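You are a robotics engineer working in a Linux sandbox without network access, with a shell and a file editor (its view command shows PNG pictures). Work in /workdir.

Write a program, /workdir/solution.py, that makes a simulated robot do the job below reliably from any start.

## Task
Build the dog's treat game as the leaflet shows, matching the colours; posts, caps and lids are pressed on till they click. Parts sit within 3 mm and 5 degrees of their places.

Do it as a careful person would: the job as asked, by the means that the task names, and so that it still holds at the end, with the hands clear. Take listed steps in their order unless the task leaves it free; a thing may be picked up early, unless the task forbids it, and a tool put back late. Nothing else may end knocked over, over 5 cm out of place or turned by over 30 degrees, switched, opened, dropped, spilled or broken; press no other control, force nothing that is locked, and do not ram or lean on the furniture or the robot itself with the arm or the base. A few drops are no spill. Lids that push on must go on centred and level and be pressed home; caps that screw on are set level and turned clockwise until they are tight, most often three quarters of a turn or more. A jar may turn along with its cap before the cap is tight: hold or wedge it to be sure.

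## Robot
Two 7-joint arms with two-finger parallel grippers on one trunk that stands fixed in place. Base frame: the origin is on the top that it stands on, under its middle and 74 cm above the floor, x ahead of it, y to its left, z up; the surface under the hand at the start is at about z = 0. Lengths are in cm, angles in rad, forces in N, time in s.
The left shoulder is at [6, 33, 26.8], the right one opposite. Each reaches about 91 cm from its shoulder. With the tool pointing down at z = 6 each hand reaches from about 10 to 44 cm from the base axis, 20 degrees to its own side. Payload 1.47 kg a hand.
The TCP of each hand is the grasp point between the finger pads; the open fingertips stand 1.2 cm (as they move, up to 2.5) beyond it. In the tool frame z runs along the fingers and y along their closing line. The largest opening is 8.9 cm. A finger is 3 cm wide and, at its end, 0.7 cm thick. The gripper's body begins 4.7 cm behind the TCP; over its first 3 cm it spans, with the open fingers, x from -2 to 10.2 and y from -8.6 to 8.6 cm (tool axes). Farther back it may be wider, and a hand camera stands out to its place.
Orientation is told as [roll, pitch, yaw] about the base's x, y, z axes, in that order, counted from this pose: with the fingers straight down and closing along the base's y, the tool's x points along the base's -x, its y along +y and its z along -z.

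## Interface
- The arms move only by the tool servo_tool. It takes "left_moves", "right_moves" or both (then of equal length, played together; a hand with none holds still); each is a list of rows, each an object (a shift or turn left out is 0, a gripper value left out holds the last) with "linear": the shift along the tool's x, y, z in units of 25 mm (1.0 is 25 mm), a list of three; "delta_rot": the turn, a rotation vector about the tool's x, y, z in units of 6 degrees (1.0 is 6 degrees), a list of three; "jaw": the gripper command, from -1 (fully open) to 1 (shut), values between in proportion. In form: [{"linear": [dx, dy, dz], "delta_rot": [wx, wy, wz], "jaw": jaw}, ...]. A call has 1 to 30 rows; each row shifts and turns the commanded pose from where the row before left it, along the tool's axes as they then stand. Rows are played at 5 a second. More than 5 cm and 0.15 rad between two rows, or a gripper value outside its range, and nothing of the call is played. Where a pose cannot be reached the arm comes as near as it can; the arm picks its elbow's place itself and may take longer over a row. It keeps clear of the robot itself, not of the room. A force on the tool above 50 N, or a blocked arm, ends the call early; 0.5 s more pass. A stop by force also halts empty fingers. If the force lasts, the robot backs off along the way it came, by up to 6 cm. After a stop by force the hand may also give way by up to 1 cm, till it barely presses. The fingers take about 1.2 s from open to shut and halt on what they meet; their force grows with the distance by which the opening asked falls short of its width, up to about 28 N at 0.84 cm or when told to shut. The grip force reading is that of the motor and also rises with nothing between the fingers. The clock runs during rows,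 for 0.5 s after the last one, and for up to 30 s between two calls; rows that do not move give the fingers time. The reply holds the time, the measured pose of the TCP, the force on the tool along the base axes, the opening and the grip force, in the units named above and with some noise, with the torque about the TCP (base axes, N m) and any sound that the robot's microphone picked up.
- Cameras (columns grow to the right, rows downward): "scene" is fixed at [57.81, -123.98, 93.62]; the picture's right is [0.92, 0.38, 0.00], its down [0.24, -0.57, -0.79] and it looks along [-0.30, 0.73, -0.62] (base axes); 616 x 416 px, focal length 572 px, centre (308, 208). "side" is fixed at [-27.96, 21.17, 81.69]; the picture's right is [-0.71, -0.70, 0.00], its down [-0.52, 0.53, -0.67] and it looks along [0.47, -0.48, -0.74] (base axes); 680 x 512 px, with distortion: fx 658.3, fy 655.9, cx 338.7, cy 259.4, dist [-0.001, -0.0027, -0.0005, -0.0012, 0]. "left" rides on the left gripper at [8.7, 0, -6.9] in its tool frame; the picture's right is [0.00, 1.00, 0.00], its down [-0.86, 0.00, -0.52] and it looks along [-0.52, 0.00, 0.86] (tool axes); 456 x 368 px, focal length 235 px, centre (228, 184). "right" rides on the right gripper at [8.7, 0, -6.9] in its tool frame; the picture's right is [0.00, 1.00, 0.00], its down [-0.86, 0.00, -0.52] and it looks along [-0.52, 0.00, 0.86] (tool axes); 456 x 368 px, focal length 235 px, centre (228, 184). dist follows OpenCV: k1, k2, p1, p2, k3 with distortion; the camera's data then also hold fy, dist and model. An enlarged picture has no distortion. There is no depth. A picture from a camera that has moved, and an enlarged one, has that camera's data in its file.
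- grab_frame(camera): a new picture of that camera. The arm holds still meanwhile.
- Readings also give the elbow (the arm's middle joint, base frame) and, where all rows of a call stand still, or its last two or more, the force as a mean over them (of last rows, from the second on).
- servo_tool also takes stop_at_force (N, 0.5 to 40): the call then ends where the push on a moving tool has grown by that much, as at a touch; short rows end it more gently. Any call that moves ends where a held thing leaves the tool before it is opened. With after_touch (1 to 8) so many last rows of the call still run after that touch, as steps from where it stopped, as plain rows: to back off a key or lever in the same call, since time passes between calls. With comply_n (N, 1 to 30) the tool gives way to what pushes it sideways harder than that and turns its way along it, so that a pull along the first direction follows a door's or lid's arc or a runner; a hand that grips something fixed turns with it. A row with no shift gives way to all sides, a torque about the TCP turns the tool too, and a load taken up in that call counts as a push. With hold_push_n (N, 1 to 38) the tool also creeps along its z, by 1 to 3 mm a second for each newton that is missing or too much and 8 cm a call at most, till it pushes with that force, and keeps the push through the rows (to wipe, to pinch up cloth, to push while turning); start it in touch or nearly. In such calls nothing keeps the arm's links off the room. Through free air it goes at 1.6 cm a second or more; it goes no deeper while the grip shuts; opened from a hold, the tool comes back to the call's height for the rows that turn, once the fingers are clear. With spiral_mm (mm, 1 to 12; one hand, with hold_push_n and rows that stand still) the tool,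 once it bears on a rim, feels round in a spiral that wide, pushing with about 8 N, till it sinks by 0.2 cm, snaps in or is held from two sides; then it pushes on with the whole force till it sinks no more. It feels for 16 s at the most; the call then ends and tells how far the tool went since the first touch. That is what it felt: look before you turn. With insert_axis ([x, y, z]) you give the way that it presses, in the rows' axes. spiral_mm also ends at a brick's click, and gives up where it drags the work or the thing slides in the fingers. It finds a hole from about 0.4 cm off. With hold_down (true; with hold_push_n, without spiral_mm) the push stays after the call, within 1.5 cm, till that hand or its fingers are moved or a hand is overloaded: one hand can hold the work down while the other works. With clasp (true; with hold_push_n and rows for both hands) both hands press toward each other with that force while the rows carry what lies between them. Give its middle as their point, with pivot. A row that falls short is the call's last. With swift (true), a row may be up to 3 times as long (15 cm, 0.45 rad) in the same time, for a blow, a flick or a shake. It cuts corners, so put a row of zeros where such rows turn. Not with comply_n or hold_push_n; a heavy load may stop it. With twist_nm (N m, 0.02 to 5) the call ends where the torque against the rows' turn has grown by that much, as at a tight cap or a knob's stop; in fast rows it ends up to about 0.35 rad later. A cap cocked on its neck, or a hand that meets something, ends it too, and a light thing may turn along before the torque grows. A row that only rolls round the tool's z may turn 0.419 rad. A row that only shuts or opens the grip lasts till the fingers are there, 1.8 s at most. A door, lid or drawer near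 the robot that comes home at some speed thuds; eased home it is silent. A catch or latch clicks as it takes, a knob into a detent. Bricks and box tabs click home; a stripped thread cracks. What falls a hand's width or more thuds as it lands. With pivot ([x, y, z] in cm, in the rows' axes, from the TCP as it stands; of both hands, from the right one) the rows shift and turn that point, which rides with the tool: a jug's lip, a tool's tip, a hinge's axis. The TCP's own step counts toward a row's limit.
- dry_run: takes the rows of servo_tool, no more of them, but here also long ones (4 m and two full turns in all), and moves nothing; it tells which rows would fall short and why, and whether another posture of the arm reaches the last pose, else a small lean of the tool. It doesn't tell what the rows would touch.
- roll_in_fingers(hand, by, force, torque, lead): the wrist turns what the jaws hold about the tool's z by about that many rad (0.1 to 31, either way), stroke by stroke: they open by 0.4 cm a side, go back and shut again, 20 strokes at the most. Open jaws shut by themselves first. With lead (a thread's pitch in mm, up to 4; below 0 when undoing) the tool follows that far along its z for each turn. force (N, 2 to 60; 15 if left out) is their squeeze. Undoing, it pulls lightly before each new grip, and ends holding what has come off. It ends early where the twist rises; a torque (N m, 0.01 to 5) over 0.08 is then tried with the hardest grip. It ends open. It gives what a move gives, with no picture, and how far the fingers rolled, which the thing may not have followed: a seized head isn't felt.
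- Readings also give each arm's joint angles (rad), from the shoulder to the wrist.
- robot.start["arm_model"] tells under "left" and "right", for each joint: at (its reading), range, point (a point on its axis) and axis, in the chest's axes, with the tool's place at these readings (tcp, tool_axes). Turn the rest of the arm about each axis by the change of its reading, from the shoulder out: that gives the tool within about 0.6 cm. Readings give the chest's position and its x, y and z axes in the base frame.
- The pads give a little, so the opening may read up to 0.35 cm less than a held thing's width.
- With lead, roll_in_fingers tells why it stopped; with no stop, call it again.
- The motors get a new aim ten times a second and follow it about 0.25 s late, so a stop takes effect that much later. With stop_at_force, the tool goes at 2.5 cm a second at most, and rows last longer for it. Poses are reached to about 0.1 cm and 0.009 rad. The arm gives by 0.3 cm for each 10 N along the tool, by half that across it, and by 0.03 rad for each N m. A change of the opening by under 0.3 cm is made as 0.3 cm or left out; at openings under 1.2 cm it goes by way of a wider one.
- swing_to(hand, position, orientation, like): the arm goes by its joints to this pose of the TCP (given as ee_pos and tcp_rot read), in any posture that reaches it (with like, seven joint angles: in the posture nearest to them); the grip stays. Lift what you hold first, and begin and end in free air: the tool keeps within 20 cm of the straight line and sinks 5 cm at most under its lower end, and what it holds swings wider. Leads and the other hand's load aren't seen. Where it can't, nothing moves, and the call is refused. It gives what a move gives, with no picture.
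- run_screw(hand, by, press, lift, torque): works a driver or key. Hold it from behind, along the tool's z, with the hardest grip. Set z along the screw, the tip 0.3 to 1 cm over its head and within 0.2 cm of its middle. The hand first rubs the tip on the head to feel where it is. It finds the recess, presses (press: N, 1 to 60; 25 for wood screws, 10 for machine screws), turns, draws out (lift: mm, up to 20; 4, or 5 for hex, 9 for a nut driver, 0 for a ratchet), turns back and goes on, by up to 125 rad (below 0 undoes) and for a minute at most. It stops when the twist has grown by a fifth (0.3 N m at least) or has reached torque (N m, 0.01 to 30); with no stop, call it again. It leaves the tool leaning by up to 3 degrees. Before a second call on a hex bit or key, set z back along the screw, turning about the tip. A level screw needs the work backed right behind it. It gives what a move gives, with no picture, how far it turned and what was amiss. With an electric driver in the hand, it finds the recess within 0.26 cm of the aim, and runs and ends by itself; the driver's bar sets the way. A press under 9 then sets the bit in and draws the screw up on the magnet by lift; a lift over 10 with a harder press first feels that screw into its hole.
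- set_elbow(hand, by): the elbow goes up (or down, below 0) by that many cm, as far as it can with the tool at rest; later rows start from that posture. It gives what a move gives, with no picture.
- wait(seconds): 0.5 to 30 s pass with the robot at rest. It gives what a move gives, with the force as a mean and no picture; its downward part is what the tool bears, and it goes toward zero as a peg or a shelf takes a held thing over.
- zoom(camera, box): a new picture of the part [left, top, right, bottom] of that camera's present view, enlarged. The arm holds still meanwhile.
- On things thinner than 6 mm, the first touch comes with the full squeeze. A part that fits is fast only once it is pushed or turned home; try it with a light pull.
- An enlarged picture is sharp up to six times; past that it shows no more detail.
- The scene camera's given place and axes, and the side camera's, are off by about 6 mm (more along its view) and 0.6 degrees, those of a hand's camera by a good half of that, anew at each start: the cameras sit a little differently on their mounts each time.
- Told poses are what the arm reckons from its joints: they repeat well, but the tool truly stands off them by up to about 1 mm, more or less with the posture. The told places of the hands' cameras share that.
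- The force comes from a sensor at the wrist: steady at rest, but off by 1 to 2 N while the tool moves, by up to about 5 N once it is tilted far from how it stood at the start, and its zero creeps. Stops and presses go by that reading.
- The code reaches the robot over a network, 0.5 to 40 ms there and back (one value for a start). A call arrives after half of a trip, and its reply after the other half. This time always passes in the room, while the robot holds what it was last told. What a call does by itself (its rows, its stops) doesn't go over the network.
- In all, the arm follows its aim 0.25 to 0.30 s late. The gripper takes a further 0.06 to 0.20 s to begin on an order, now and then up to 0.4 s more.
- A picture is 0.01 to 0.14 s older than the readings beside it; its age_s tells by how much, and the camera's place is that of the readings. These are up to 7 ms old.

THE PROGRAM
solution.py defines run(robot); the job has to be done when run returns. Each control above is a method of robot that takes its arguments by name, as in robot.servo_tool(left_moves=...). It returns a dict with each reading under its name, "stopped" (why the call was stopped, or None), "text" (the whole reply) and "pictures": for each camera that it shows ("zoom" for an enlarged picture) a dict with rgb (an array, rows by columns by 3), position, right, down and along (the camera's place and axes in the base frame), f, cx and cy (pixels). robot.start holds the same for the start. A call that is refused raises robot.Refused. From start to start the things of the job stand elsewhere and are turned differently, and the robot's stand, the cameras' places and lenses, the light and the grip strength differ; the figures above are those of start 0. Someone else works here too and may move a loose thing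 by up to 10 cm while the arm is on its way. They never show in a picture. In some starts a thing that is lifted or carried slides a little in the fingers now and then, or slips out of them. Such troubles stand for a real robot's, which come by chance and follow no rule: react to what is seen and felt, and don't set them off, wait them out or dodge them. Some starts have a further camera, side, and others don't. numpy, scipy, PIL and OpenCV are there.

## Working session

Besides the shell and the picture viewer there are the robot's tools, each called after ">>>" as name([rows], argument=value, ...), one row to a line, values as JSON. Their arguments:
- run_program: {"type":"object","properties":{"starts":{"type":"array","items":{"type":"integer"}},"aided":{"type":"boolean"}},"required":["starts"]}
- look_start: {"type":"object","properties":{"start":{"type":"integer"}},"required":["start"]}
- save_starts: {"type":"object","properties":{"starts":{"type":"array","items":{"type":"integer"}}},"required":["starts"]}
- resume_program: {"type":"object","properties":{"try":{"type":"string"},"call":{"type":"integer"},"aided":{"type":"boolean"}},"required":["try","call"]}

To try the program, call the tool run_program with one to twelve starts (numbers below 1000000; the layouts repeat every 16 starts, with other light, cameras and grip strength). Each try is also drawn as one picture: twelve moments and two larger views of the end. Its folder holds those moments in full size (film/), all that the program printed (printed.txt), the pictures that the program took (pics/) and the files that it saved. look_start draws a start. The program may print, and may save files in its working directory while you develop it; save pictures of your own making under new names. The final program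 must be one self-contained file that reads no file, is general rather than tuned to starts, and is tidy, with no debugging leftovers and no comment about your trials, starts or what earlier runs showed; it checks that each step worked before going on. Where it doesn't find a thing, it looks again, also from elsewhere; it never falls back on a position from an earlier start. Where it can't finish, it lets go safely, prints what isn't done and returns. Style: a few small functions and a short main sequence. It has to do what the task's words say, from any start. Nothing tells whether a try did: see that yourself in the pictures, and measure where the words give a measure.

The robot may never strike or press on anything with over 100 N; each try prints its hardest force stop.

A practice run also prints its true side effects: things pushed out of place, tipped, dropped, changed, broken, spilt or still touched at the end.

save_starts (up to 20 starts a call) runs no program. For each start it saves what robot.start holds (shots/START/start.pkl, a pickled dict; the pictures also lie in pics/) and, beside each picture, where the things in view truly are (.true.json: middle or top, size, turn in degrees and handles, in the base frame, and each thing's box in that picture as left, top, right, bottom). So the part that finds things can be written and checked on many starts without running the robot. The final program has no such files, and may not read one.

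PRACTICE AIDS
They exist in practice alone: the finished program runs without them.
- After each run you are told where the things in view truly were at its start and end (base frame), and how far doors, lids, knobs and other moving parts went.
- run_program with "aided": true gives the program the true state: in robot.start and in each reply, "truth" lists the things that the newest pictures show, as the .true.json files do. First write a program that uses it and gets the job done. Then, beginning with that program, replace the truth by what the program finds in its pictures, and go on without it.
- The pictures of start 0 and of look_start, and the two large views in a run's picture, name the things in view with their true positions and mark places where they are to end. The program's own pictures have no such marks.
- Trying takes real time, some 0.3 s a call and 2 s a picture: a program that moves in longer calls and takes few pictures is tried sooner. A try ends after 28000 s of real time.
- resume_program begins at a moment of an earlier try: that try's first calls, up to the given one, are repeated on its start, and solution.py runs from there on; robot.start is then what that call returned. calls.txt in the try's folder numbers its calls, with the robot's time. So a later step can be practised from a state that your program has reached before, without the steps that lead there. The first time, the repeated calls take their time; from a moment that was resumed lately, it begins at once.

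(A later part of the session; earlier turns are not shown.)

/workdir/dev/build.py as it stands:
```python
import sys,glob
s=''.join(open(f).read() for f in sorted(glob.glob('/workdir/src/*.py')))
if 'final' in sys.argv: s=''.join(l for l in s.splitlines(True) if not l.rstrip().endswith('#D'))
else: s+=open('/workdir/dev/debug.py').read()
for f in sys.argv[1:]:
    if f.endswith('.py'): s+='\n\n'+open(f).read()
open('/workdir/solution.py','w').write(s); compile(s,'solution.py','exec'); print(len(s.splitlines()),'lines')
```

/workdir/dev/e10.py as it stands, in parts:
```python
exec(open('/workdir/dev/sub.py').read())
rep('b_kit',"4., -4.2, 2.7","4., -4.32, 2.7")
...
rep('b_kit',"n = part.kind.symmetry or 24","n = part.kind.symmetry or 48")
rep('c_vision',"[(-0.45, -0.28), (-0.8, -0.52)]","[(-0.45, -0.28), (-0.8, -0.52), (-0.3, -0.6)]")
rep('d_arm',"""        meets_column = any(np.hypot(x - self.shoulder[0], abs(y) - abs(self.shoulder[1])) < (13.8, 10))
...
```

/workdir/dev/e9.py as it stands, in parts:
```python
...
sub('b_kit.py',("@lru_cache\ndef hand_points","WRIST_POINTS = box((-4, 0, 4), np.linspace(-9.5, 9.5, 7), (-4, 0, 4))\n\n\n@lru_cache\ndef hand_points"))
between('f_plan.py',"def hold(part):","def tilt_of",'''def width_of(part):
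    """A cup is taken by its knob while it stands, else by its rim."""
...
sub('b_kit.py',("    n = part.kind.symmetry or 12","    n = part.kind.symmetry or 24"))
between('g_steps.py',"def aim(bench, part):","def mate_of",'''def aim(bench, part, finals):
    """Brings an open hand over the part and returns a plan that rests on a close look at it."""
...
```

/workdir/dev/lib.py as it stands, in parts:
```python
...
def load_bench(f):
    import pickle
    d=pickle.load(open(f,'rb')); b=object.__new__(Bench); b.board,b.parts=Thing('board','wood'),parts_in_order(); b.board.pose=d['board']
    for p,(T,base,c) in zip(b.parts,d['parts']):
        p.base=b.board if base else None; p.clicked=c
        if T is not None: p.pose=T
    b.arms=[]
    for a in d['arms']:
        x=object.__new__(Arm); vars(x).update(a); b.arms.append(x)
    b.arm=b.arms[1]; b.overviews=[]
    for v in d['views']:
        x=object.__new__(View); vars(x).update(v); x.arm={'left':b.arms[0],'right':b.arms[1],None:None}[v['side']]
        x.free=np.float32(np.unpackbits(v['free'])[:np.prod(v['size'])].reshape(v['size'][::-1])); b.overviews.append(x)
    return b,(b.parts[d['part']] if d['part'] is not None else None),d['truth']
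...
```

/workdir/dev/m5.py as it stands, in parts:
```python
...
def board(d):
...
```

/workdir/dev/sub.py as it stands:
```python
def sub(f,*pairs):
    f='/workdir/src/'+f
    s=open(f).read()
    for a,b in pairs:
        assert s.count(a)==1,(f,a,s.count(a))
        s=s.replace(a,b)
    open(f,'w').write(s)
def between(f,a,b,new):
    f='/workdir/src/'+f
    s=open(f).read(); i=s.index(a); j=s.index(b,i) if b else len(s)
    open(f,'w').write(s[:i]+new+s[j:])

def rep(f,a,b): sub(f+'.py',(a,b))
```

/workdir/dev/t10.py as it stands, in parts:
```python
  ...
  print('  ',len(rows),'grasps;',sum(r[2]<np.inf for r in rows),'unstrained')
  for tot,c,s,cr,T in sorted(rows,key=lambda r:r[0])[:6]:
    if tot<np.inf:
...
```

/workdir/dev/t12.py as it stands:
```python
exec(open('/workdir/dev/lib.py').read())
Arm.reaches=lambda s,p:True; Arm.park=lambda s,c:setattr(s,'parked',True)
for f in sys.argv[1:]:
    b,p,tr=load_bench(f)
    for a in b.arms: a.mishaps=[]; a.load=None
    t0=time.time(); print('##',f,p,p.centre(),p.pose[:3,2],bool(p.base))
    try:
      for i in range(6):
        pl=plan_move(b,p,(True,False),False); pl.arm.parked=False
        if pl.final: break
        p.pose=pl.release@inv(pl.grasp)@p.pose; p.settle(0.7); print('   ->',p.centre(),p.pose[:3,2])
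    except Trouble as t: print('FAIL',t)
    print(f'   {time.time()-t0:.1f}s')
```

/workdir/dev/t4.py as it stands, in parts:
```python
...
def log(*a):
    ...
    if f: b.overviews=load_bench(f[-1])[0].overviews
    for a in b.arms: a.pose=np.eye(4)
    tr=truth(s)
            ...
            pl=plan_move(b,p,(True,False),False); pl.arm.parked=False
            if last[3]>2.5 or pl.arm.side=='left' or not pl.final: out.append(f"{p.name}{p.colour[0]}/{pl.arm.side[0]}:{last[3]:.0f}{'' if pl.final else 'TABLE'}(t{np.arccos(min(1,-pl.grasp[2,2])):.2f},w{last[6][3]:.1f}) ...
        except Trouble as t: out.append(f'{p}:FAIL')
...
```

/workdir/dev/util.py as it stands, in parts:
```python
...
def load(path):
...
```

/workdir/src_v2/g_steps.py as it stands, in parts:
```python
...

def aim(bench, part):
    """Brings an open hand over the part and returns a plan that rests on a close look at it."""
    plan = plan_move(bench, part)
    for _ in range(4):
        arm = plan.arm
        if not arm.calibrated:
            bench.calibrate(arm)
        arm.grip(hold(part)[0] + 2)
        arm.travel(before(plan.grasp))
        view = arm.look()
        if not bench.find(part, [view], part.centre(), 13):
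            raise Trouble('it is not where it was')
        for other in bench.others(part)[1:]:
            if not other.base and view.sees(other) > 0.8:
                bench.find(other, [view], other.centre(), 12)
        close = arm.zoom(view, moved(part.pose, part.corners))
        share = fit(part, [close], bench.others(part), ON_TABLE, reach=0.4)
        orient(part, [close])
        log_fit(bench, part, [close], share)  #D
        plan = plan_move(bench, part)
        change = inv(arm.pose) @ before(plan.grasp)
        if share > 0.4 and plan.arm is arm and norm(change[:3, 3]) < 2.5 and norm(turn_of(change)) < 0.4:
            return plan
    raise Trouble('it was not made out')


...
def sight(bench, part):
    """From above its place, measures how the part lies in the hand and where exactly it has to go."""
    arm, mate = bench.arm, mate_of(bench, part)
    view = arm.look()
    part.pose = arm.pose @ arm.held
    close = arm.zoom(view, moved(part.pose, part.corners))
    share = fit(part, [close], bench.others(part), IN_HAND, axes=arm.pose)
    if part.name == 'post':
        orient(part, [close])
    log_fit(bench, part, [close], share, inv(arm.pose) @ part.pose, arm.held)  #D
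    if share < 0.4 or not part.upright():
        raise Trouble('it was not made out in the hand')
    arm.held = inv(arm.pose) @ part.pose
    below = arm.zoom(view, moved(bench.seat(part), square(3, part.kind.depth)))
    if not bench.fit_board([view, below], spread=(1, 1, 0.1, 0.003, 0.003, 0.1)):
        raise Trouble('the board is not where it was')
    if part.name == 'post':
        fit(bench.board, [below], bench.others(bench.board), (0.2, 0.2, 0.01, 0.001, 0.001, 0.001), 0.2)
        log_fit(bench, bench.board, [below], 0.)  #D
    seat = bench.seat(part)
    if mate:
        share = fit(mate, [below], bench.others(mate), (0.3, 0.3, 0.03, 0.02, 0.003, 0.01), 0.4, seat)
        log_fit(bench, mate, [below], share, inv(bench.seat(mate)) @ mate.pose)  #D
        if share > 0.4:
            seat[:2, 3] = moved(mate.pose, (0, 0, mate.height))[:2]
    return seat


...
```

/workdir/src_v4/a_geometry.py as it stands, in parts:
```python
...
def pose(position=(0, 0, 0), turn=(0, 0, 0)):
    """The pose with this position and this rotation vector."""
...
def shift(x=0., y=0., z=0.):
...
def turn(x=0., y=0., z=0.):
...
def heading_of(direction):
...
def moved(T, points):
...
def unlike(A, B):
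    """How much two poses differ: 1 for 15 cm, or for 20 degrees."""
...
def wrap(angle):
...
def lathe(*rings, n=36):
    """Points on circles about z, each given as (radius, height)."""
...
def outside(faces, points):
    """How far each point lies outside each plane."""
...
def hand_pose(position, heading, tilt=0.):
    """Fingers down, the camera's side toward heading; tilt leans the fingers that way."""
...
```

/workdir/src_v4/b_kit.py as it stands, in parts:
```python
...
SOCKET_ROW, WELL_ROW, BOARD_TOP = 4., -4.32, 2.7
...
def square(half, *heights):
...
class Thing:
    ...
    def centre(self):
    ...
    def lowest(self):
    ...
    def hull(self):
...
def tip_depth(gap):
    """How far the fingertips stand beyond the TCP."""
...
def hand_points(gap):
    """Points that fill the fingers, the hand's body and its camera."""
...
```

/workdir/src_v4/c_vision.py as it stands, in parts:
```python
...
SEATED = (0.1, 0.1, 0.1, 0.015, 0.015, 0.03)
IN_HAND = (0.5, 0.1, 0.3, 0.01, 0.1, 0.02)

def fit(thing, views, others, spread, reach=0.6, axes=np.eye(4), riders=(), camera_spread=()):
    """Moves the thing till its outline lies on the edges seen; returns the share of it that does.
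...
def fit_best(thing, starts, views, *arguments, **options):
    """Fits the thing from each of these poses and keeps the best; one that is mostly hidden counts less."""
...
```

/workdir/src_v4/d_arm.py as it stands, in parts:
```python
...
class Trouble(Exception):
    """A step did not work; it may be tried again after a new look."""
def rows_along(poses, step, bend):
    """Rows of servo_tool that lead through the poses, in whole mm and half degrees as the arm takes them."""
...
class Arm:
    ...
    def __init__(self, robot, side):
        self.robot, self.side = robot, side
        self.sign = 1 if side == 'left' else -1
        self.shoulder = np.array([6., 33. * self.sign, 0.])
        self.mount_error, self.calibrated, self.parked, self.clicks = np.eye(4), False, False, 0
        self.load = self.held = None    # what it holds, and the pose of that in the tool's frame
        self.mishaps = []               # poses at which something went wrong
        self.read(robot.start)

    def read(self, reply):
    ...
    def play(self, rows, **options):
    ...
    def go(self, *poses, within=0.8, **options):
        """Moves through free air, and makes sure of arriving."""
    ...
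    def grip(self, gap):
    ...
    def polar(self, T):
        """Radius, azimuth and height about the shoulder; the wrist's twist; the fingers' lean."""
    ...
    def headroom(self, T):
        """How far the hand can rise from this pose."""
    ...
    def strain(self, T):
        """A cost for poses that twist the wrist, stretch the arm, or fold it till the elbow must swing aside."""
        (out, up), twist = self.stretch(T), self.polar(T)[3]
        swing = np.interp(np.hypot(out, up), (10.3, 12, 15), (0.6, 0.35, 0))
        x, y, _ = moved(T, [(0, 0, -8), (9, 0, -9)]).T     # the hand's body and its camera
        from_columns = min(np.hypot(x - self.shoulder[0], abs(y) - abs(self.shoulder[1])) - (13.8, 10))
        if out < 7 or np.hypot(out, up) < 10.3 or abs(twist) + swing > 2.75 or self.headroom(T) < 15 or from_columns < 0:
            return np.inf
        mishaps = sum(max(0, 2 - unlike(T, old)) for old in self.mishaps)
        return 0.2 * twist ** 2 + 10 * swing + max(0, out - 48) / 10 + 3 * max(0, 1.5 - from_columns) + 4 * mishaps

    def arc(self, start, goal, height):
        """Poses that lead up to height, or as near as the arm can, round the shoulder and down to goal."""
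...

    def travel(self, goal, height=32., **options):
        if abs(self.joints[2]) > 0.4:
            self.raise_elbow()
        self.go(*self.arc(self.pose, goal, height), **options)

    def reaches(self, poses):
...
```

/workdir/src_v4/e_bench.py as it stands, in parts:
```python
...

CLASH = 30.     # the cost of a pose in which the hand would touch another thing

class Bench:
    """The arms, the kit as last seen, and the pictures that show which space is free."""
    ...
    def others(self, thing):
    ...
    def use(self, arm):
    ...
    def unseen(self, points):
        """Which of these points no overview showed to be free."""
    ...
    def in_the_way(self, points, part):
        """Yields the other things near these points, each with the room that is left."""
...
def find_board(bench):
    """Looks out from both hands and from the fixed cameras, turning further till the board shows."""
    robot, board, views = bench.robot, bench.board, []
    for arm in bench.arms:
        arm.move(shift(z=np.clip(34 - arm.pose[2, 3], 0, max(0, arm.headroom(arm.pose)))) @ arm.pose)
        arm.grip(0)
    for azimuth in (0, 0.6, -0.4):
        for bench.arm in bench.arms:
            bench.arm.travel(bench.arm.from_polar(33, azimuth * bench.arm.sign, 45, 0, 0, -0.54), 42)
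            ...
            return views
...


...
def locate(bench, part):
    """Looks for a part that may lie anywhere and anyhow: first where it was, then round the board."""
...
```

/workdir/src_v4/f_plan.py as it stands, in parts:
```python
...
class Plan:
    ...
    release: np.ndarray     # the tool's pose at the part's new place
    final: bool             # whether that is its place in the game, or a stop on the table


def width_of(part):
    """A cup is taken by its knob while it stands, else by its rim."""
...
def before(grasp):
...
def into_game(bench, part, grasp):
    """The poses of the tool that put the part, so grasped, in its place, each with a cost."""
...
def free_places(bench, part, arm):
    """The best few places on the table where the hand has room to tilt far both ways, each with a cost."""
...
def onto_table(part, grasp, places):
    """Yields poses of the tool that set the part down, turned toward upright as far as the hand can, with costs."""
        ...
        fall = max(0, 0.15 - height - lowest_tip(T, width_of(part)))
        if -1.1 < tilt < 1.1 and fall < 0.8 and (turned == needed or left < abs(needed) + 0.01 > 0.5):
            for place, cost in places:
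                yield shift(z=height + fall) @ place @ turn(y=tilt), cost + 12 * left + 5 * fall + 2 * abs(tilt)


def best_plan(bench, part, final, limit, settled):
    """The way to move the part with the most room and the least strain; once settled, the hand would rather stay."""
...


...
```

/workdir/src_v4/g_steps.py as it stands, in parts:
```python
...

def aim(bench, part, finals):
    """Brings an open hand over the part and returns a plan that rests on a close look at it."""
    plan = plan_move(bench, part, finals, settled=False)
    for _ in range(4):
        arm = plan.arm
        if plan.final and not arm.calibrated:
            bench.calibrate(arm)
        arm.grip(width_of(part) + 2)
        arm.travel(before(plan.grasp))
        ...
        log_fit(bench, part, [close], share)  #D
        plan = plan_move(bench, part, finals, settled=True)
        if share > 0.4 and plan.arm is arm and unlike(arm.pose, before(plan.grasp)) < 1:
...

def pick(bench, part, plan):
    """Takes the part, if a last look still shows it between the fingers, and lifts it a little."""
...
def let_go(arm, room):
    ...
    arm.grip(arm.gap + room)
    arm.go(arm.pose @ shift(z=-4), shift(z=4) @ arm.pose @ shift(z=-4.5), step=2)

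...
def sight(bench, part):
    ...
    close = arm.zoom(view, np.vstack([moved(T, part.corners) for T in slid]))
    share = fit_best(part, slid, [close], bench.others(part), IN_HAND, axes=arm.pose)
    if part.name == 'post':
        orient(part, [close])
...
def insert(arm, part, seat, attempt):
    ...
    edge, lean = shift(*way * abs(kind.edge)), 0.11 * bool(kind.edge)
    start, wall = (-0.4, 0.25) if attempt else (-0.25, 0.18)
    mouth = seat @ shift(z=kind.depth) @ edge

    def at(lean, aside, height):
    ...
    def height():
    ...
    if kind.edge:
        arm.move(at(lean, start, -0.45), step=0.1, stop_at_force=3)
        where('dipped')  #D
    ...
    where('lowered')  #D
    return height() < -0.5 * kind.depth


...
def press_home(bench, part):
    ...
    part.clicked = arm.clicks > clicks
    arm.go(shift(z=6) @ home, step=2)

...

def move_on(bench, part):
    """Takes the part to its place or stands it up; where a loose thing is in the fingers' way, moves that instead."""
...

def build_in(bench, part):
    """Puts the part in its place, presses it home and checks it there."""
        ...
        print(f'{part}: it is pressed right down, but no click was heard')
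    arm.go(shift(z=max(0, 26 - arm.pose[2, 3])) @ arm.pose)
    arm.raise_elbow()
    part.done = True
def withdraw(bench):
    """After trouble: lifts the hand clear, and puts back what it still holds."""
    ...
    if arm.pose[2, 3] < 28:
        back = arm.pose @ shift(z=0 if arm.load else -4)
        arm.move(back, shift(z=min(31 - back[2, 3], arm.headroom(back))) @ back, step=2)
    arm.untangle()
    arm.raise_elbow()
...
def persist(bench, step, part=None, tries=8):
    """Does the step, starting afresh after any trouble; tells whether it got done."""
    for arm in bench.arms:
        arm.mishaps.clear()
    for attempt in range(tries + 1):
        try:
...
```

```bash
cd /workdir && cat > dev/e11.py <<'E'
exec(open('/workdir/dev/sub.py').read())
# in-hand fit
rep('c_vision',"IN_HAND = (0.5, 0.1, 0.3, 0.01, 0.1, 0.02)","IN_HAND = (0.5, 0.1, 0.3, 0.01, 0.1, 0.01)")
rep('g_steps',"""    share = fit_best(part, slid, [close], bench.others(part), IN_HAND, axes=arm.pose)
""","""    share = fit(part, [close], bench.others(part), IN_HAND, axes=arm.pose)
    if share < 0.72:
        share = fit_best(part, slid, [close], bench.others(part), IN_HAND, axes=arm.pose)
""")
rep('g_steps',"    start, wall = (-0.4, 0.25) if attempt else (-0.25, 0.18)\n","    start, wall, dip = (-0.4, 0.25, -0.45 - 0.07 * part.height) if attempt else (-0.25, 0.18, -0.45)\n")
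rep('g_steps',"at(lean, start, -0.45), step","at(lean, start, dip), step")
rep('g_steps',"    return height() < -0.5 * kind.depth\n","    return height() < min(-0.5 * kind.depth, 0.6 - kind.depth)\n")
# retreats
rep('g_steps',"    arm.go(arm.pose @ shift(z=-4), shift(z=4) @ arm.pose @ shift(z=-4.5), step=2)","    arm.go(arm.pose @ shift(z=-4), shift(z=4) @ arm.pose @ shift(z=-4.5), step=2, within=np.inf)")
rep('g_steps',"    arm.go(shift(z=6) @ home, step=2)","    arm.go(shift(z=6) @ home, step=2, within=np.inf)")
rep('g_steps',"    arm.go(shift(z=max(0, 26 - arm.pose[2, 3])) @ arm.pose)\n","    arm.rise(26)\n")
rep('e_bench',"        arm.move(shift(z=np.clip(34 - arm.pose[2, 3], 0, max(0, arm.headroom(arm.pose)))) @ arm.pose)\n","        arm.rise(34)\n")
rep('g_steps',"""        back = arm.pose @ shift(z=0 if arm.load else -4)
        arm.move(back, shift(z=min(31 - back[2, 3], arm.headroom(back))) @ back, step=2)
""","""        arm.move(arm.pose @ shift(z=0 if arm.load else -4), step=2)
        arm.rise(31)
""")
rep('d_arm',"    def travel(self, goal","""    def rise(self, height):
        self.move(shift(z=max(0, min(height - self.pose[2, 3], self.headroom(self.pose)))) @ self.pose, step=2.5)

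    def travel(self, goal""")
# out of reach
rep('d_arm',"""        self.mishaps = []               # poses at which something went wrong
""","""        self.mishaps = []               # poses at which something went wrong
        self.beyond = []                # poses that turned out to be out of reach
""")
rep('d_arm',"""        if out < 7 or np.hypot(out, up) < 10.3 or abs(twist) + swing > 2.75 or self.headroom(T) < 15 or from_columns < 0:
""","""        if (out < 7 or np.hypot(out, up) < 10.3 or abs(twist) + swing > 2.75 or self.headroom(T) < 15
                or from_columns < 0 or any(unlike(T, old) < 0.4 for old in self.beyond)):
""")
rep('e_bench',"CLASH = 30. ","CLASH = 40. ")
rep('f_plan',"""    final: bool             # whether that is its place in the game, or a stop on the table
""","""    move: str               # 'build' it in, 'stand' it on the table, or 'push' or 'drag' it into the open
""")
rep('f_plan',"""        if -1.1 < tilt < 1.1 and fall < 0.8 and (turned == needed or left < abs(needed) + 0.01 > 0.5):
            for place, cost in places:
                yield shift(z=height + fall) @ place @ turn(y=tilt), cost + 12 * left + 5 * fall + 2 * abs(tilt)
""","""        facing = turn(z=np.pi * (wrap(needed - turned) < -0.5))     # so that the next turn goes the roomy way
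        if -1.1 < tilt < 1.1 and fall < 0.8 and (turned == needed or left < abs(needed) + 0.01 > 0.5):
            for place, cost in places:
                release = shift(z=height + fall) @ place @ facing @ turn(y=tilt)
                yield release, cost + 12 * left + 5 * fall + 2 * abs(tilt)
""")
between('f_plan.py',"def best_plan(",None,'''def best_lift(bench, part, settled, move, limit):
    """The way to lift the part with the most room and the least strain; once settled, the hand would rather stay."""
    takes = [(cost + arm.strain(T) + 3 * arm.parked - 10 * (settled and unlike(arm.pose, before(T)) < 1), arm, T)
             for T, cost in grasps(part) for arm in bench.arms]
    places = lru_cache(lambda arm: free_places(bench, part, arm))
    best, least, width = None, np.inf, width_of(part)
    for cost, arm, grasp in sorted(takes, key=lambda take: take[0]):
        if cost < min(least, limit):
            cost += max(bench.crowding(arm, T, width + 2, part) for T in (grasp, before(grasp)))
        if cost < min(least, limit):
            releases = into_game(bench, part, grasp) if move == 'build' else onto_table(part, grasp, places(arm))
            for release, more in releases:
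                total = cost + more + arm.strain(release)
                if total < least:
                    total += bench.crowding(arm, release, width + 1, part)
                if total < least:
                    best, least = Plan(arm, grasp, release, move), total
    if best: best.total = least  #D
    return best


def free_ways(bench, part):
    """Yields shifts that take the part past the other things and into the open, each with a cost."""
    corners = moved(part.pose, part.corners) + (0, 0, 0.4)
    for bearing, length in product(np.arange(0, 2 * np.pi, np.pi / 8), (7, 13)):
        way = moved(turn(z=bearing), (length, 0, 0))
        swept = np.vstack([corners + way * share for share in np.linspace(0.2, 1, 8)])
        if all(room > 0 for _, room in bench.in_the_way(swept, part)):
            spot, footprint = (part.centre() + way) * (1, 1, 0), (corners + way) * (1, 1, 0) + (0, 0, 1)
            room = min(outside(other.hull(), footprint).max(1).min() for other in bench.others(part))
            unknown = bench.unseen(np.vstack([spot + lathe((4, 0), (8, 0), n=8), spot - way / 2 + square(3, 0)]))
            reach = min(norm(spot - arm.shoulder) for arm in bench.arms)
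            yield way, 4 * max(0, 6 - room) + 3 * unknown.sum() + 0.3 * length + max(0, abs(reach - 42) - 12)


def touches(part, way):
    """Yields poses of the shut fingertips behind the part, or on its top if that is low and flat, with costs."""
    corners, ahead = moved(part.pose, part.corners), way / norm(way)
    middle, top = part.centre() * (1, 1, 0), corners[:, 2].max()
    back = ((corners - middle) @ ahead).min()
    tips = [('push', middle + ahead * (back - gap) + (0, 0, z))
            for gap in (1.4, 2.3) for z in (part.lowest() + 0.7, BOARD_TOP + 0.4) if part.lowest() < z < top - 0.7]
    if top - part.lowest() < 4.2:
        tips.append(('drag', middle + (0, 0, top + 0.5)))
    for (move, tip), yaw, tilt in product(tips, np.arange(0, 2 * np.pi, np.pi / 4), (0, 0.3, 0.6)):
        T = hand_pose(tip + (0, 0, 1.5 * np.sin(tilt)), heading_of(way) + yaw, tilt) @ shift(z=-tip_depth(0))
        yield move, T, 10 * tilt + 3 * abs(np.sin(2 * yaw)) + 5 * (move == 'drag')


def best_slide(bench, part, settled):
    """The best way to get the part into the open without taking hold of it."""
    slides = [(cost + more + 3 * arm.parked, Plan(arm, T, shift(*way) @ T, move))
              for way, cost in free_ways(bench, part) for move, T, more in touches(part, way) for arm in bench.arms]
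    best, least = None, np.inf
    for cost, plan in sorted(slides, key=lambda slide: slide[0]):
        arm, poses = plan.arm, (plan.grasp, before(plan.grasp), plan.release)
        if cost < least and outside(part.hull(), moved(plan.grasp, hand_points(0))).max(1).min() > 0.3:
            cost += arm.strain(plan.grasp) + arm.strain(plan.release)
            crowding = max(bench.crowding(arm, T, 0, part) for T in poses) if cost < least else CLASH
            if crowding < CLASH and cost + crowding < least:
                best, least = plan, cost + crowding
    if best: best.total = least  #D
    return best


def plan_move(bench, part, settled):
    """Plans to take the part to its place; failing that, to stand it on a better spot or to slide it to one."""
    for planner, *options in ((best_lift, 'build', CLASH), (best_lift, 'stand', CLASH), (best_slide,),
                              (best_lift, 'build', np.inf), (best_lift, 'stand', np.inf)):
        for _ in range(8):
            plan = planner(bench, part, settled, *options)
            if not plan:
                break
            arm = bench.use(plan.arm)
            there = [*arm.arc(arm.pose, before(plan.grasp), 32), plan.grasp]
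            down = [shift(z=z) @ plan.release for z in (12, 9, 6, 3, 0)]
            onward = arm.arc(plan.grasp, down[0], 26) + down[1:] if options else [plan.release]
            if arm.reaches(there + onward):
                log('plan', part, arm.side, plan.total, plan.move, arm.polar(plan.grasp), arm.polar(plan.release))  #D
                return plan
            arm.beyond.append(plan.release if arm.reaches(there) else plan.grasp)
            log('no reach', arm.side, plan.total, arm.polar(plan.grasp), arm.polar(plan.release), arm.beyond[-1] is plan.grasp)  #D
    raise Trouble('no hand can move it')
''')
sub('g_steps.py',("def aim(bench, part, finals):","def aim(bench, part):"),
("plan_move(bench, part, finals, settled=False)","plan_move(bench, part, settled=False)"),
("plan_move(bench, part, finals, settled=True)","plan_move(bench, part, settled=True)"),
("""        arm = plan.arm
        if plan.final and not arm.calibrated:""","""        arm = plan.arm
        if plan.move in ('push', 'drag'):
            return plan
        if plan.move == 'build' and not arm.calibrated:"""),
("        arm.mishaps.clear()\n","        arm.mishaps, arm.beyond = [], []\n"))
between('g_steps.py',"def move_on(","def build_in(",'''def slide(bench, part, plan):
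    """Pushes or drags the part into the open with the shut fingertips, and sees where it has got to."""
    arm = plan.arm
    arm.grip(0)
    arm.travel(before(plan.grasp))
    arm.go(plan.grasp, step=0.5, stop_at_force=5)
    if plan.move == 'drag':
        arm.play([{}] * 9 + rows_along([arm.pose, plan.release], step=0.7, bend=0.1), hold_push_n=6)
    else:
        arm.move(plan.release, step=0.5, stop_at_force=8)
    log('slid', (arm.pose - plan.release)[:3, 3])  #D
    part.pose = shift(*(arm.pose - plan.grasp)[:2, 3]) @ part.pose
    arm.mishaps.append(plan.grasp)
    withdraw(bench)
    locate(bench, part)


def move_on(bench, part):
    """Takes the part to its place, or one step nearer to that."""
    plan = aim(bench, part)
    if plan.move in ('push', 'drag'):
        return slide(bench, part, plan)
    pick(bench, part, plan)
    (put_in if plan.move == 'build' else set_down)(bench, part, plan.release)


''')
E
python3 dev/e11.py && python3 dev/build.py && sed -i 's/plan_move(b,p,(True,False),False)/plan_move(b,p,False)/; s/if pl.final: break/if pl.move=="build": break/' dev/t12.py dev/t4.py && sed -i "s/or not pl.final/or pl.move!='build'/; s/{'' if pl.final else 'TABLE'}/{pl.move if pl.move!='build' else ''}/; s/for a in b.arms: a.pose=np.eye(4)/for a in b.arms: a.pose=np.eye(4); a.beyond=[]/" dev/t4.py && sed -i 's/vars(x).update(a); b.arms/vars(x).update(a); x.beyond=[]; b.arms/' dev/lib.py && grep -n "DROP" runs/024_start77/log.txt runs/024_start74/log.txt | tail -4; grep -h "TROUBLE.*test drop" runs/024_start77/log.txt runs/024_start74/log.txt runs/024_start67/log.txt; python3 dev/t12.py runs/024_start68/trouble21.pkl runs/024_start77/trouble2.pkl runs/024_start74/trouble7.pkl runs/024_start67/trouble14.pkl
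```

```text
1421 lines
runs/024_start74/log.txt:181:DROP blue post 11 [ 22.83 -10.82  28.56]
runs/024_start74/log.txt:284:DROP tube 18 [ 27.38 -36.19  26.39]
runs/024_start74/log.txt:444:DROP orange lid 9 [ 39.98 -12.65  22.26]
runs/024_start74/log.txt:530:DROP green cup 29 [ 18.97 -23.17  19.91]
TROUBLE 1 t=414.8 yellow cap test drop
TROUBLE 2 t=368.6 blue post test drop
TROUBLE 4 t=641.5 tube test drop
TROUBLE 5 t=1003.8 orange lid test drop
TROUBLE 6 t=1252.7 green cup test drop
TROUBLE 1 t=204.9 yellow post test drop
TROUBLE 2 t=444.8 tube test drop
TROUBLE 5 t=822.7 orange lid test drop
TROUBLE 6 t=1056.6 green cup test drop
TROUBLE 12 t=1640.6 green cup test drop
TROUBLE 13 t=1827.5 green cup test drop
## runs/024_start68/trouble21.pkl orange lid [36.44  5.12  2.5 ] [ 0.91 -0.41  0.  ] False
plan orange lid right 23.52 stand [49.01  0.88  3.56 -1.3  -0.    0.  ] [49.    0.88  3.56 -1.3  -0.    0.  ]
   -> [36.4   5.13  2.5 ] [ 0.91 -0.41  0.  ]
plan orange lid right 23.52 stand [49.    0.88  3.56 -1.3  -0.    0.  ] [49.    0.88  3.56 -1.3  -0.    0.  ]
   -> [36.4   5.13  2.5 ] [ 0.91 -0.41  0.  ]
plan orange lid right 23.52 stand [49.    0.88  3.56 -1.3  -0.    0.  ] [49.    0.88  3.56 -1.3  -0.    0.  ]
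   -> [36.4   5.13  2.5 ] [ 0.91 -0.41  0.  ]
plan orange lid right 23.52 stand [49.    0.88  3.56 -1.3  -0.    0.  ] [49.    0.88  3.56 -1.3  -0.    0.  ]
   -> [36.4   5.13  2.5 ] [ 0.91 -0.41  0.  ]
plan orange lid right 23.52 stand [49.    0.88  3.56 -1.3  -0.    0.  ] [49.    0.88  3.56 -1.3  -0.    0.  ]
   -> [36.4   5.13  2.5 ] [ 0.91 -0.41  0.  ]
plan orange lid right 23.52 stand [49.    0.88  3.56 -1.3  -0.    0.  ] [49.    0.88  3.56 -1.3  -0.    0.  ]
   -> [36.4   5.13  2.5 ] [ 0.91 -0.41  0.  ]
   5.5s
## runs/024_start77/trouble2.pkl yellow cap [ 30.17 -21.41  12.02] [0.98 0.04 0.21] False
plan yellow cap right 17.36 push [23.73  0.61 12.74 -1.   -0.25 -0.16] [32.65  0.27 12.74 -0.66 -0.18 -0.24]
   -> [ 42.18 -26.38  12.02] [0.98 0.04 0.21]
plan yellow cap right 11.83 push [38.    0.31 12.4   1.26 -0.   -0.  ] [36.47  0.13 12.4   1.44 -0.   -0.  ]
   -> [ 42.18 -33.38  12.02] [0.98 0.04 0.21]
plan yellow cap right 9.03 push [36.57 -0.15 12.4  -1.42 -0.    0.  ] [36.21  0.04 12.4  -1.62  0.    0.  ]
   -> [ 42.18 -26.38  12.02] [0.98 0.04 0.21]
plan yellow cap right 11.83 push [38.    0.31 12.4   1.26 -0.   -0.  ] [36.47  0.13 12.4   1.44 -0.   -0.  ]
   -> [ 42.18 -33.38  12.02] [0.98 0.04 0.21]
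plan yellow cap right 9.03 push [36.57 -0.15 12.4  -1.42 -0.    0.  ] [36.21  0.04 12.4  -1.62  0.    0.  ]
   -> [ 42.18 -26.38  12.02] [0.98 0.04 0.21]
plan yellow cap right 11.83 push [38.    0.31 12.4   1.26 -0.   -0.  ] [36.47  0.13 12.4   1.44 -0.   -0.  ]
   -> [ 42.18 -33.38  12.02] [0.98 0.04 0.21]
   1.4s
## runs/024_start74/trouble7.pkl green cup [ 19.52 -25.76   3.83] [-0.25 -0.94 -0.23] False
plan green cup left 182.61 stand [60.08 -1.34  4.97 -0.49  0.14  0.26] [49.   -0.74  3.32  0.   -0.    0.3 ]
   -> [42.37 -0.21  1.88] [ 0.67 -0.61 -0.42]
plan green cup left 15.63 stand [49.27 -0.74  3.03  0.   -0.    0.52] [49.   -0.74  3.16  0.   -0.   -1.05]
   -> [43.04 -0.82  2.33] [ 0.01 -0.01  1.  ]
plan green cup left 2.49 build [50.37 -0.74  6.    0.23 -0.03  0.15] [58.15 -1.34  7.84 -2.04  0.12 -0.06]
   3.2s
## runs/024_start67/trouble14.pkl green cup [27.93 -5.8   1.7 ] [-0.3   0.85 -0.43] False
plan green cup left 13.26 push [49.5  -1.06  6.01  1.84  0.58  0.16] [37.15 -1.15  6.01  1.94  0.56  0.22]
   -> [18.73  3.39  1.88] [-0.3   0.86 -0.42]
plan green cup right 17.84 stand [38.57  1.23  3.03  0.67 -0.32  0.41] [49.    1.3   3.16  0.   -0.   -1.05]
   -> [19.42 15.33  2.33] [0.   0.01 1.  ]
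plan green cup right 0.92 build [50.19  1.3   5.85  0.19  0.    0.  ] [46.97  0.89  7.71  1.1   0.01 -0.01]
   6.3s
```

```bash
cd /workdir && cat >> dev/t10.py <<'E'
E
sed -i 's/for tot,c,s,cr,T in sorted(rows,key=lambda r:r\[0\])\[:6\]/for tot,c,s,cr,T in sorted(rows,key=lambda r:r[0])[:12]/' dev/t10.py; python3 dev/t10.py runs/024_start68/trouble21.pkl | tail -15; python3 dev/t10.py runs/024_start74/trouble7.pkl | cut -c1-200
```

```text
   5.2 0.0 crowd 15.0 rel 6.4 [43.03 -0.73  3.42  0.31 -0.16  0.5 ] []
right places [([49.0, 0.9, -1.3], 4), ([42.0, 1.0, -1.3], 4), ([49.0, 1.0, -1.3], 4), ([36.0, 1.2, -1.3], 5)]
   19 grasps; 19 unstrained
   0.0 0.3 crowd 0.0 rel 23.2 [49.01  0.88  3.56 -1.3  -0.    0.  ] []
   0.0 0.7 crowd 0.0 rel 23.5 [49.01  0.88  3.56  1.84  0.   -0.  ] []
   1.5 0.3 crowd 0.0 rel 23.5 [49.1   0.87  3.55 -1.29  0.14  0.04] []
   1.5 0.3 crowd 0.0 rel 23.5 [48.96  0.88  3.55 -1.3  -0.14 -0.04] []
   1.5 0.7 crowd 0.0 rel 23.8 [48.96  0.88  3.55  1.84 -0.14 -0.04] []
   1.5 0.7 crowd 0.0 rel 23.8 [49.1   0.87  3.55  1.85  0.14  0.04] []
   3.0 0.3 crowd 0.0 rel 23.8 [49.18  0.87  3.51 -1.29  0.29  0.08] []
   3.0 0.3 crowd 0.0 rel 23.8 [48.9   0.89  3.51 -1.31 -0.29 -0.08] []
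   3.0 0.7 crowd 0.0 rel 24.1 [48.9   0.89  3.51  1.83 -0.29 -0.08] []
   3.0 0.7 crowd 0.0 rel 24.1 [49.18  0.87  3.51  1.85  0.29  0.08] []
   4.5 0.3 crowd 0.0 rel 24.1 [48.83  0.89  3.45 -1.31 -0.44 -0.11] []
   4.5 0.7 crowd 0.0 rel 24.4 [49.24  0.86  3.45  1.86  0.43  0.13] []
green cup [ 19.52 -25.76   3.83] [-0.25 -0.94 -0.23] [('left', False), ('right', True)]
left places [([49.0, -0.7, 0.0], 4), ([49.0, -0.6, -0.0], 5), ([36.0, -1.0, 1.3], 5), ([36.0, -1.0, -1.3], 5)]
   16 grasps; 10 unstrained
   3.0 5.2 crowd 148.0 rel 26.4 [60.08 -1.34  4.97 -0.49  0.14  0.26] [('board', 0.1), ('blue post', 0.8), ('tube', -1.1), ('yellow cap', 0.5), ('blue cap', 0.6), ('orange lid', -0.2)]
   1.5 2.1 crowd 153.1 rel 26.0 [59.86 -1.34  5.03 -0.5   0.07  0.13] [('board', 0.3), ('yellow post', 0.4), ('blue post', 0.8), ('tube', -1.1), ('yellow cap', -0.1), ('blue cap', 0.5), ('orange lid',
   3.0 6.5 crowd 149.6 rel 27.7 [60.08 -1.34  4.97  2.65  0.14  0.26] [('board', 0.1), ('blue post', 0.8), ('tube', 0.7), ('tube', -1.1), ('blue cap', 0.6), ('orange lid', 0.5), ('orange lid', -0.2)]
   0.0 1.8 crowd 203.1 rel 27.1 [59.67 -1.34  5.06  2.64  0.   -0.  ] [('board', 0.6), ('yellow post', -0.1), ('tube', 0.6), ('tube', -1.1), ('red cap', 0.7), ('yellow cap', -0.9), ('orange lid', 0.3)
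   1.5 3.5 crowd 200.4 rel 27.4 [59.86 -1.34  5.03  2.65  0.07  0.13] [('board', 0.3), ('yellow post', 0.4), ('blue post', 0.8), ('tube', 0.5), ('tube', -1.1), ('yellow cap', -0.3), ('blue cap', 0.5),
   0.0 0.8 crowd 242.6 rel 25.7 [59.67 -1.34  5.06 -0.5   0.    0.  ] [('board', 0.6), ('yellow post', -0.1), ('tube', -0.1), ('tube', -1.1), ('yellow cap', -0.8), ('orange lid', 0.5), ('orange lid', 
   1.5 0.1 crowd 256.8 rel 26.0 [59.45 -1.34  5.07 -0.5  -0.07 -0.13] [('board', 0.4), ('yellow post', -0.7), ('tube', -1.0), ('tube', -1.1), ('yellow cap', -0.9), ('orange lid', 0.8), ('orange lid', 
   1.5 1.5 crowd 301.1 rel 27.4 [59.45 -1.34  5.07  2.64 -0.07 -0.13] [('board', 0.4), ('red post', -0.1), ('yellow post', -0.5), ('tube', 0.3), ('tube', -1.1), ('red cap', -0.5), ('yellow cap', -0.9)
   3.0 0.1 crowd 309.5 rel 26.3 [59.21 -1.33  5.06 -0.5  -0.14 -0.26] [('board', 0.2), ('yellow post', -1.3), ('tube', -1.0), ('tube', -1.1), ('yellow cap', -0.7), ('orange lid', -0.5), ('orange lid',
   3.0 1.4 crowd 403.0 rel 27.7 [59.21 -1.33  5.06  2.64 -0.14 -0.26] [('board', 0.2), ('red post', -0.6), ('yellow post', -1.3), ('tube', -0.9), ('tube', -1.1), ('red cap', -0.8), ('yellow cap', -0.7
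right places [([42.0, 0.6, 1.3], 5), ([42.0, 0.5, 1.3], 5), ([36.0, 1.3, -1.3], 5), ([42.0, 1.0, -1.3], 5)]
   16 grasps; 4 unstrained
   1.5 4.8 crowd 256.8 rel 26.9 [16.01  0.54  5.07 -2.37 -0.1   0.11] [('board', 0.4), ('yellow post', -0.7), ('tube', -1.0), ('tube', -1.1), ('yellow cap', -0.9), ('orange lid', 0.8), ('orange lid', 
   1.5 3.8 crowd 301.1 rel 27.3 [16.01  0.54  5.07  0.77 -0.1   0.11] [('board', 0.4), ('red post', -0.1), ('yellow post', -0.5), ('tube', 0.3), ('tube', -1.1), ('red cap', -0.5), ('yellow cap', -0.9)
   3.0 1.1 crowd 309.5 rel 27.2 [16.21  0.55  5.06 -2.38 -0.21  0.22] [('board', 0.2), ('yellow post', -1.3), ('tube', -1.0), ('tube', -1.1), ('yellow cap', -0.7), ('orange lid', -0.5), ('orange lid',
   3.0 0.1 crowd 403.0 rel 27.6 [16.21  0.55  5.06  0.76 -0.21  0.22] [('board', 0.2), ('red post', -0.6), ('yellow post', -1.3), ('tube', -0.9), ('tube', -1.1), ('red cap', -0.8), ('yellow cap', -0.7
```

```bash
cd /workdir && sed -i 's/\[:12\]:/[:int(os.environ.get("N",6))]:/' dev/t10.py; N=20 python3 dev/t10.py runs/024_start68/trouble21.pkl | tail -8;  N=20 python3 dev/t10.py runs/024_start68/trouble21.pkl | head -12
```

```text
   4.5 0.7 crowd 0.0 rel 24.4 [49.24  0.86  3.45  1.86  0.43  0.13] []
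   5.2 0.7 crowd 0.0 rel 24.6 [48.8   0.9   3.42  1.83 -0.5  -0.13] []
   6.0 0.3 crowd 0.0 rel 24.4 [48.76  0.9   3.37 -1.32 -0.58 -0.15] []
   6.0 0.7 crowd 12.0 rel 24.9 [49.3   0.86  3.37  1.86  0.57  0.17] []
   5.2 0.3 crowd 15.0 rel 6.4 [49.27  0.86  3.42 -1.28  0.5   0.15] []
   7.5 0.8 crowd 40.0 rel 25.2 [49.34  0.86  3.28  1.86  0.72  0.22] []
   9.0 1.0 crowd 40.0 rel 5.9 [49.36  0.85  3.16  1.87  0.86  0.26] []
   10.5 1.2 crowd 40.0 rel 5.4 [49.36  0.85  3.03  1.87  1.    0.31] []
orange lid [36.44  5.12  2.5 ] [ 0.91 -0.41  0.  ] [('left', True), ('right', False)]
left places [([42.0, -0.9, 1.3], 4), ([42.0, -0.7, 1.3], 4), ([42.0, -0.7, -1.3], 4), ([36.0, -0.9, 1.3], 4)]
   19 grasps; 8 unstrained
   0.0 0.0 crowd 0.0 rel 23.2 [42.13 -0.73  3.56  0.31 -0.   -0.  ] []
   1.5 0.0 crowd 0.0 rel 23.5 [42.44 -0.73  3.55  0.31 -0.05  0.14] []
   1.5 0.0 crowd 0.0 rel 23.5 [41.94 -0.74  3.55  0.32  0.05 -0.14] []
   3.0 0.0 crowd 0.0 rel 23.8 [42.71 -0.73  3.51  0.31 -0.09  0.29] []
   3.0 0.0 crowd 0.0 rel 23.8 [41.72 -0.74  3.51  0.32  0.09 -0.29] []
   4.5 0.0 crowd 0.0 rel 24.1 [41.48 -0.74  3.45  0.32  0.14 -0.43] []
   6.0 0.0 crowd 0.0 rel 24.4 [41.23 -0.74  3.37  0.32  0.19 -0.57] []
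   5.2 0.0 crowd 15.0 rel 6.4 [43.03 -0.73  3.42  0.31 -0.16  0.5 ] []
right places [([49.0, 0.9, -1.3], 4), ([42.0, 1.0, -1.3], 4), ([49.0, 1.0, -1.3], 4), ([36.0, 1.2, -1.3], 5)]
```

```bash
cd /workdir && cat > dev/e12.py <<'E'
exec(open('/workdir/dev/sub.py').read())
rep('f_plan',"    corners = moved(part.pose, part.corners) + (0, 0, 0.4)\n","    corners = moved(part.pose, part.corners) + (0, 0, 0.4 if part.lowest() < 1.5 else 1.2)    # it may lie in a well\n")
rep('g_steps',"    arm.mishaps.append(plan.grasp)\n    withdraw","    withdraw")
rep('g_steps',"""    plan = aim(bench, part)
    if plan.move in""","""    plan = aim(bench, part)
    if plan.move != 'build':
        plan.arm.mishaps.append(plan.grasp)     # so that a move that did not help is not made again
    if plan.move in""")
E
python3 dev/e12.py; cat > dev/x5.py <<'E'
# practice only: goes on from a stored trouble
import pickle,glob,re
def run(robot):
    r=robot.wait(seconds=0.5); t=robot.start['time_s']; best=None
    for f in glob.glob('/workdir/runs/0*/log.txt'):
        for n,tt in re.findall(r'TROUBLE (\d+) t=([\d.]+)',open(f).read()):
            p=f.replace('log.txt',f'trouble{n}.pkl')
            if abs(float(tt)-t)<1.0:
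                d=pickle.load(open(p,'rb')); e=sum(norm(a['pose'][:3,3]-r[a['side']+'_ee_pos']) for a in d['arms'])
                if best is None or e<best[0]: best=(e,p,d)
    e,p,d=best; log('resumed',p,e)
    robot.start=dict(r,pictures={}); b=Bench(robot); b.board.pose=d['board']
    for q,(T,base,c) in zip(b.parts,d['parts']):
        q.base=b.board if base else None; q.clicked=c; q.done=base
        if T is not None: q.pose=T
    for a,s in zip(b.arms,d['arms']): a.mount_error,a.calibrated,a.parked=s['mount_error'],s['calibrated'],s['parked']
    b.arm=min(b.arms,key=lambda a:a.parked)
    for v in d['views']:
        x=object.__new__(View); vars(x).update(v); x.arm={'left':b.arms[0],'right':b.arms[1],None:None}[v['side']]
        x.free=np.float32(np.unpackbits(v['free'])[:np.prod(v['size'])].reshape(v['size'][::-1])); b.overviews.append(x)
    part=b.parts[d['part']]; part.done=False
    withdraw(b)
    try: locate(b,part)
    except Trouble as t: print(t)
    print('RESULT',part,persist(b,build_in,part))
E
python3 dev/build.py dev/x5.py; cat > dev/calls.py <<'E'
import sys,re
for d in sys.argv[1:]:
    calls=[l.split() for l in open(d+'/calls.txt') if l[0].isdigit()]
    for n,t,w in re.findall(r'TROUBLE (\d+) t=([\d.]+) (.*)',open(d+'/log.txt').read()):
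        if 'test drop' in w or 'slipped' in w: print(d[5:],n,t,w[:30],'call',[c[0] for c in calls if abs(float(c[1])-float(t))<0.06])
E
python3 dev/calls.py runs/024_start{67,68,69,71,74,77}; python3 dev/t12.py runs/024_start74/trouble7.pkl | head -3;  python3 dev/t12.py runs/024_start68/trouble{4,5}.pkl runs/024_start69/trouble{5,6}.pkl runs/024_start71/trouble3.pkl
```

```text
1449 lines
024_start67 1 204.9 yellow post test drop call ['127']
024_start67 2 444.8 tube test drop call ['289']
024_start67 5 822.7 orange lid test drop call ['547']
024_start67 6 1056.6 green cup test drop call ['702']
024_start67 12 1640.6 green cup test drop call ['1125']
024_start67 13 1827.5 green cup test drop call ['1246']
024_start68 1 114.7 red post test drop call ['67']
024_start68 2 298.6 yellow post test drop call ['182']
024_start68 3 542.1 tube test drop call ['339']
024_start68 10 1092.1 tube test drop call ['681']
024_start68 11 1211.6 tube it slipped out of the fin call ['757']
024_start68 14 1709.0 orange lid test drop call ['1088']
024_start68 15 1785.8 orange lid it slipped out of t call ['1133']
024_start68 16 1883.7 orange lid it slipped out of t call ['1191']
024_start68 17 1947.9 orange lid it slipped out of t call ['1228']
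024_start68 18 2012.0 orange lid it slipped out of t call ['1264']
024_start69 1 164.1 yellow post test drop call ['105']
024_start69 2 233.7 yellow post it slipped out of  call ['147']
024_start69 4 450.9 blue post test drop call ['287']
024_start69 8 667.0 blue post it slipped out of th call ['424']
024_start69 10 1030.2 tube test drop call ['641']
024_start69 11 1469.4 orange lid test drop call ['930']
024_start69 12 1577.5 orange lid test drop call ['1004']
024_start71 1 114.2 red post it slipped out of the call ['70']
024_start71 6 423.1 red post it slipped out of the call ['272']
024_start71 7 567.0 yellow post test drop call ['364']
024_start71 8 714.5 blue post test drop call ['460']
024_start71 9 979.8 red cap test drop call ['635']
024_start71 10 1274.2 orange lid test drop call ['825']
024_start71 11 1557.5 orange lid test drop call ['998']
024_start74 2 368.6 blue post test drop call ['230']
024_start74 4 641.5 tube test drop call ['404']
024_start74 5 1003.8 orange lid test drop call ['650']
024_start74 6 1252.7 green cup test drop call ['801']
024_start77 1 414.8 yellow cap test drop call ['276']
## runs/024_start74/trouble7.pkl green cup [ 19.52 -25.76   3.83] [-0.25 -0.94 -0.23] False
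plan green cup left 51.78 push [54.21 -1.36  6.01  0.19  0.11 -0.59] [61.11 -1.34  6.01  0.16  0.1  -0.59]
   -> [ 22.2  -32.23   3.83] [-0.24 -0.88 -0.42]
## runs/024_start68/trouble4.pkl tube [ 32.04 -44.15   2.21] [0.95 0.31 0.  ] False
plan tube right 28.09 push [22.2  -0.53  5.6  -1.04 -0.    0.  ] [28.48 -0.4   5.6  -1.17 -0.    0.  ]
   -> [ 39.04 -44.15   2.2 ] [0.95 0.31 0.  ]
plan tube right 26.05 stand [38.31 -0.26  3.33 -2.56  0.    0.  ] [49.   -0.66  3.33 -1.84 -0.    0.  ]
   -> [ 41.34 -65.55   2.2 ] [0.8 0.6 0. ]
plan tube right 15.23 stand [47.99 -0.75  3.18  1.39 -0.51  0.09] [49.   -0.66  4.67  1.3   1.01 -0.28]
   -> [ 45.5  -62.46   5.  ] [ 0. -0.  1.]
plan tube right 0.36 build [49.27 -0.64  8.93 -0.46 -0.    0.  ] [25.93  0.47 13.02  1.26  0.   -0.  ]
   2.2s
## runs/024_start68/trouble5.pkl tube [ 32.1  -44.1    2.16] [ 0.94  0.33 -0.  ] False
plan tube right 28.20 push [22.23 -0.52  5.6  -1.05 -0.    0.  ] [28.51 -0.4   5.6  -1.17 -0.    0.  ]
   -> [ 39.1 -44.1   2.2] [ 0.94  0.33 -0.  ]
plan tube right 26.04 stand [38.32 -0.26  3.33 -2.55  0.    0.  ] [49.   -0.66  3.33 -1.84 -0.    0.  ]
   -> [ 41.34 -65.55   2.2 ] [0.8 0.6 0. ]
plan tube right 15.23 stand [47.99 -0.75  3.18  1.39 -0.51  0.09] [49.   -0.66  4.67  1.3   1.01 -0.28]
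   -> [ 45.5  -62.46   5.  ] [0. 0. 1.]
plan tube right 0.35 build [49.27 -0.64  8.93 -0.43 -0.    0.  ] [25.96  0.47 13.01  1.25  0.   -0.  ]
   2.1s
## runs/024_start69/trouble5.pkl blue post [ 44.9  -18.06   1.43] [ 0.24 -0.97  0.  ] False
plan blue post left 25.59 drag [64.19 -0.92  5.92 -2.22  0.    0.  ] [54.42 -0.77  5.92 -2.37  0.    0.  ]
   -> [44.9  -5.06  1.49] [ 0.24 -0.97  0.  ]
plan blue post left 26.45 stand [53.72 -0.77  2.89 -0.56 -0.08 -0.13] [49.   -0.6   2.89 -0.   -0.   -0.15]
   -> [47.13  4.86  1.49] [ 0.83 -0.56  0.  ]
plan blue post left 13.38 stand [50.26 -0.6   3.11  0.   -0.    0.52] [49.   -0.6   6.42 -0.   -0.   -1.05]
   -> [47.78  4.41  5.99] [-0.  0.  1.]
plan blue post right 3.40 build [56.09  0.73 11.43 -1.33 -0.    0.  ] [28.9   0.01 12.31  0.01 -0.   -0.  ]
   4.1s
## runs/024_start69/trouble6.pkl blue post [ 44.9  -18.2    1.35] [ 0.25 -0.97  0.  ] False
plan blue post left 22.27 drag [64.3  -0.92  5.86 -2.22  0.    0.  ] [54.52 -0.78  5.86 -2.37  0.    0.  ]
   -> [44.9  -5.2   1.49] [ 0.25 -0.97  0.  ]
plan blue post left 26.45 stand [53.81 -0.77  2.89 -0.55 -0.08 -0.13] [49.   -0.6   2.89 -0.   -0.   -0.15]
   -> [47.13  4.86  1.49] [ 0.83 -0.56  0.  ]
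plan blue post left 13.38 stand [50.26 -0.6   3.11  0.   -0.    0.52] [49.   -0.6   6.42 -0.   -0.   -1.05]
   -> [47.78  4.41  5.99] [ 0. -0.  1.]
plan blue post right 3.40 build [56.09  0.73 11.43 -1.33  0.    0.  ] [28.93  0.01 12.34  0.01 -0.   -0.  ]
   3.8s
## runs/024_start71/trouble3.pkl red post [ 46.92 -23.82   1.53] [ 0.01 -1.    0.01] False
plan red post right 16.26 drag [40.75  0.2   6.48  0.58  0.33 -0.5 ] [35.12  0.09  6.48  0.69  0.38 -0.46]
   -> [ 41.97 -28.77   1.49] [ 0.01 -1.    0.  ]
plan red post right 12.36 stand [36.03 -0.03  3.11 -1.53  0.52  0.02] [36.    0.18 11.42  1.3   1.01 -0.28]
   -> [ 41.57 -24.93   5.99] [0. 0. 1.]
plan red post right 0.41 build [36.47  0.22 11.43  1.26 -0.   -0.  ] [30.6   0.63 12.31  0.7  -0.    0.  ]
   3.2s
```

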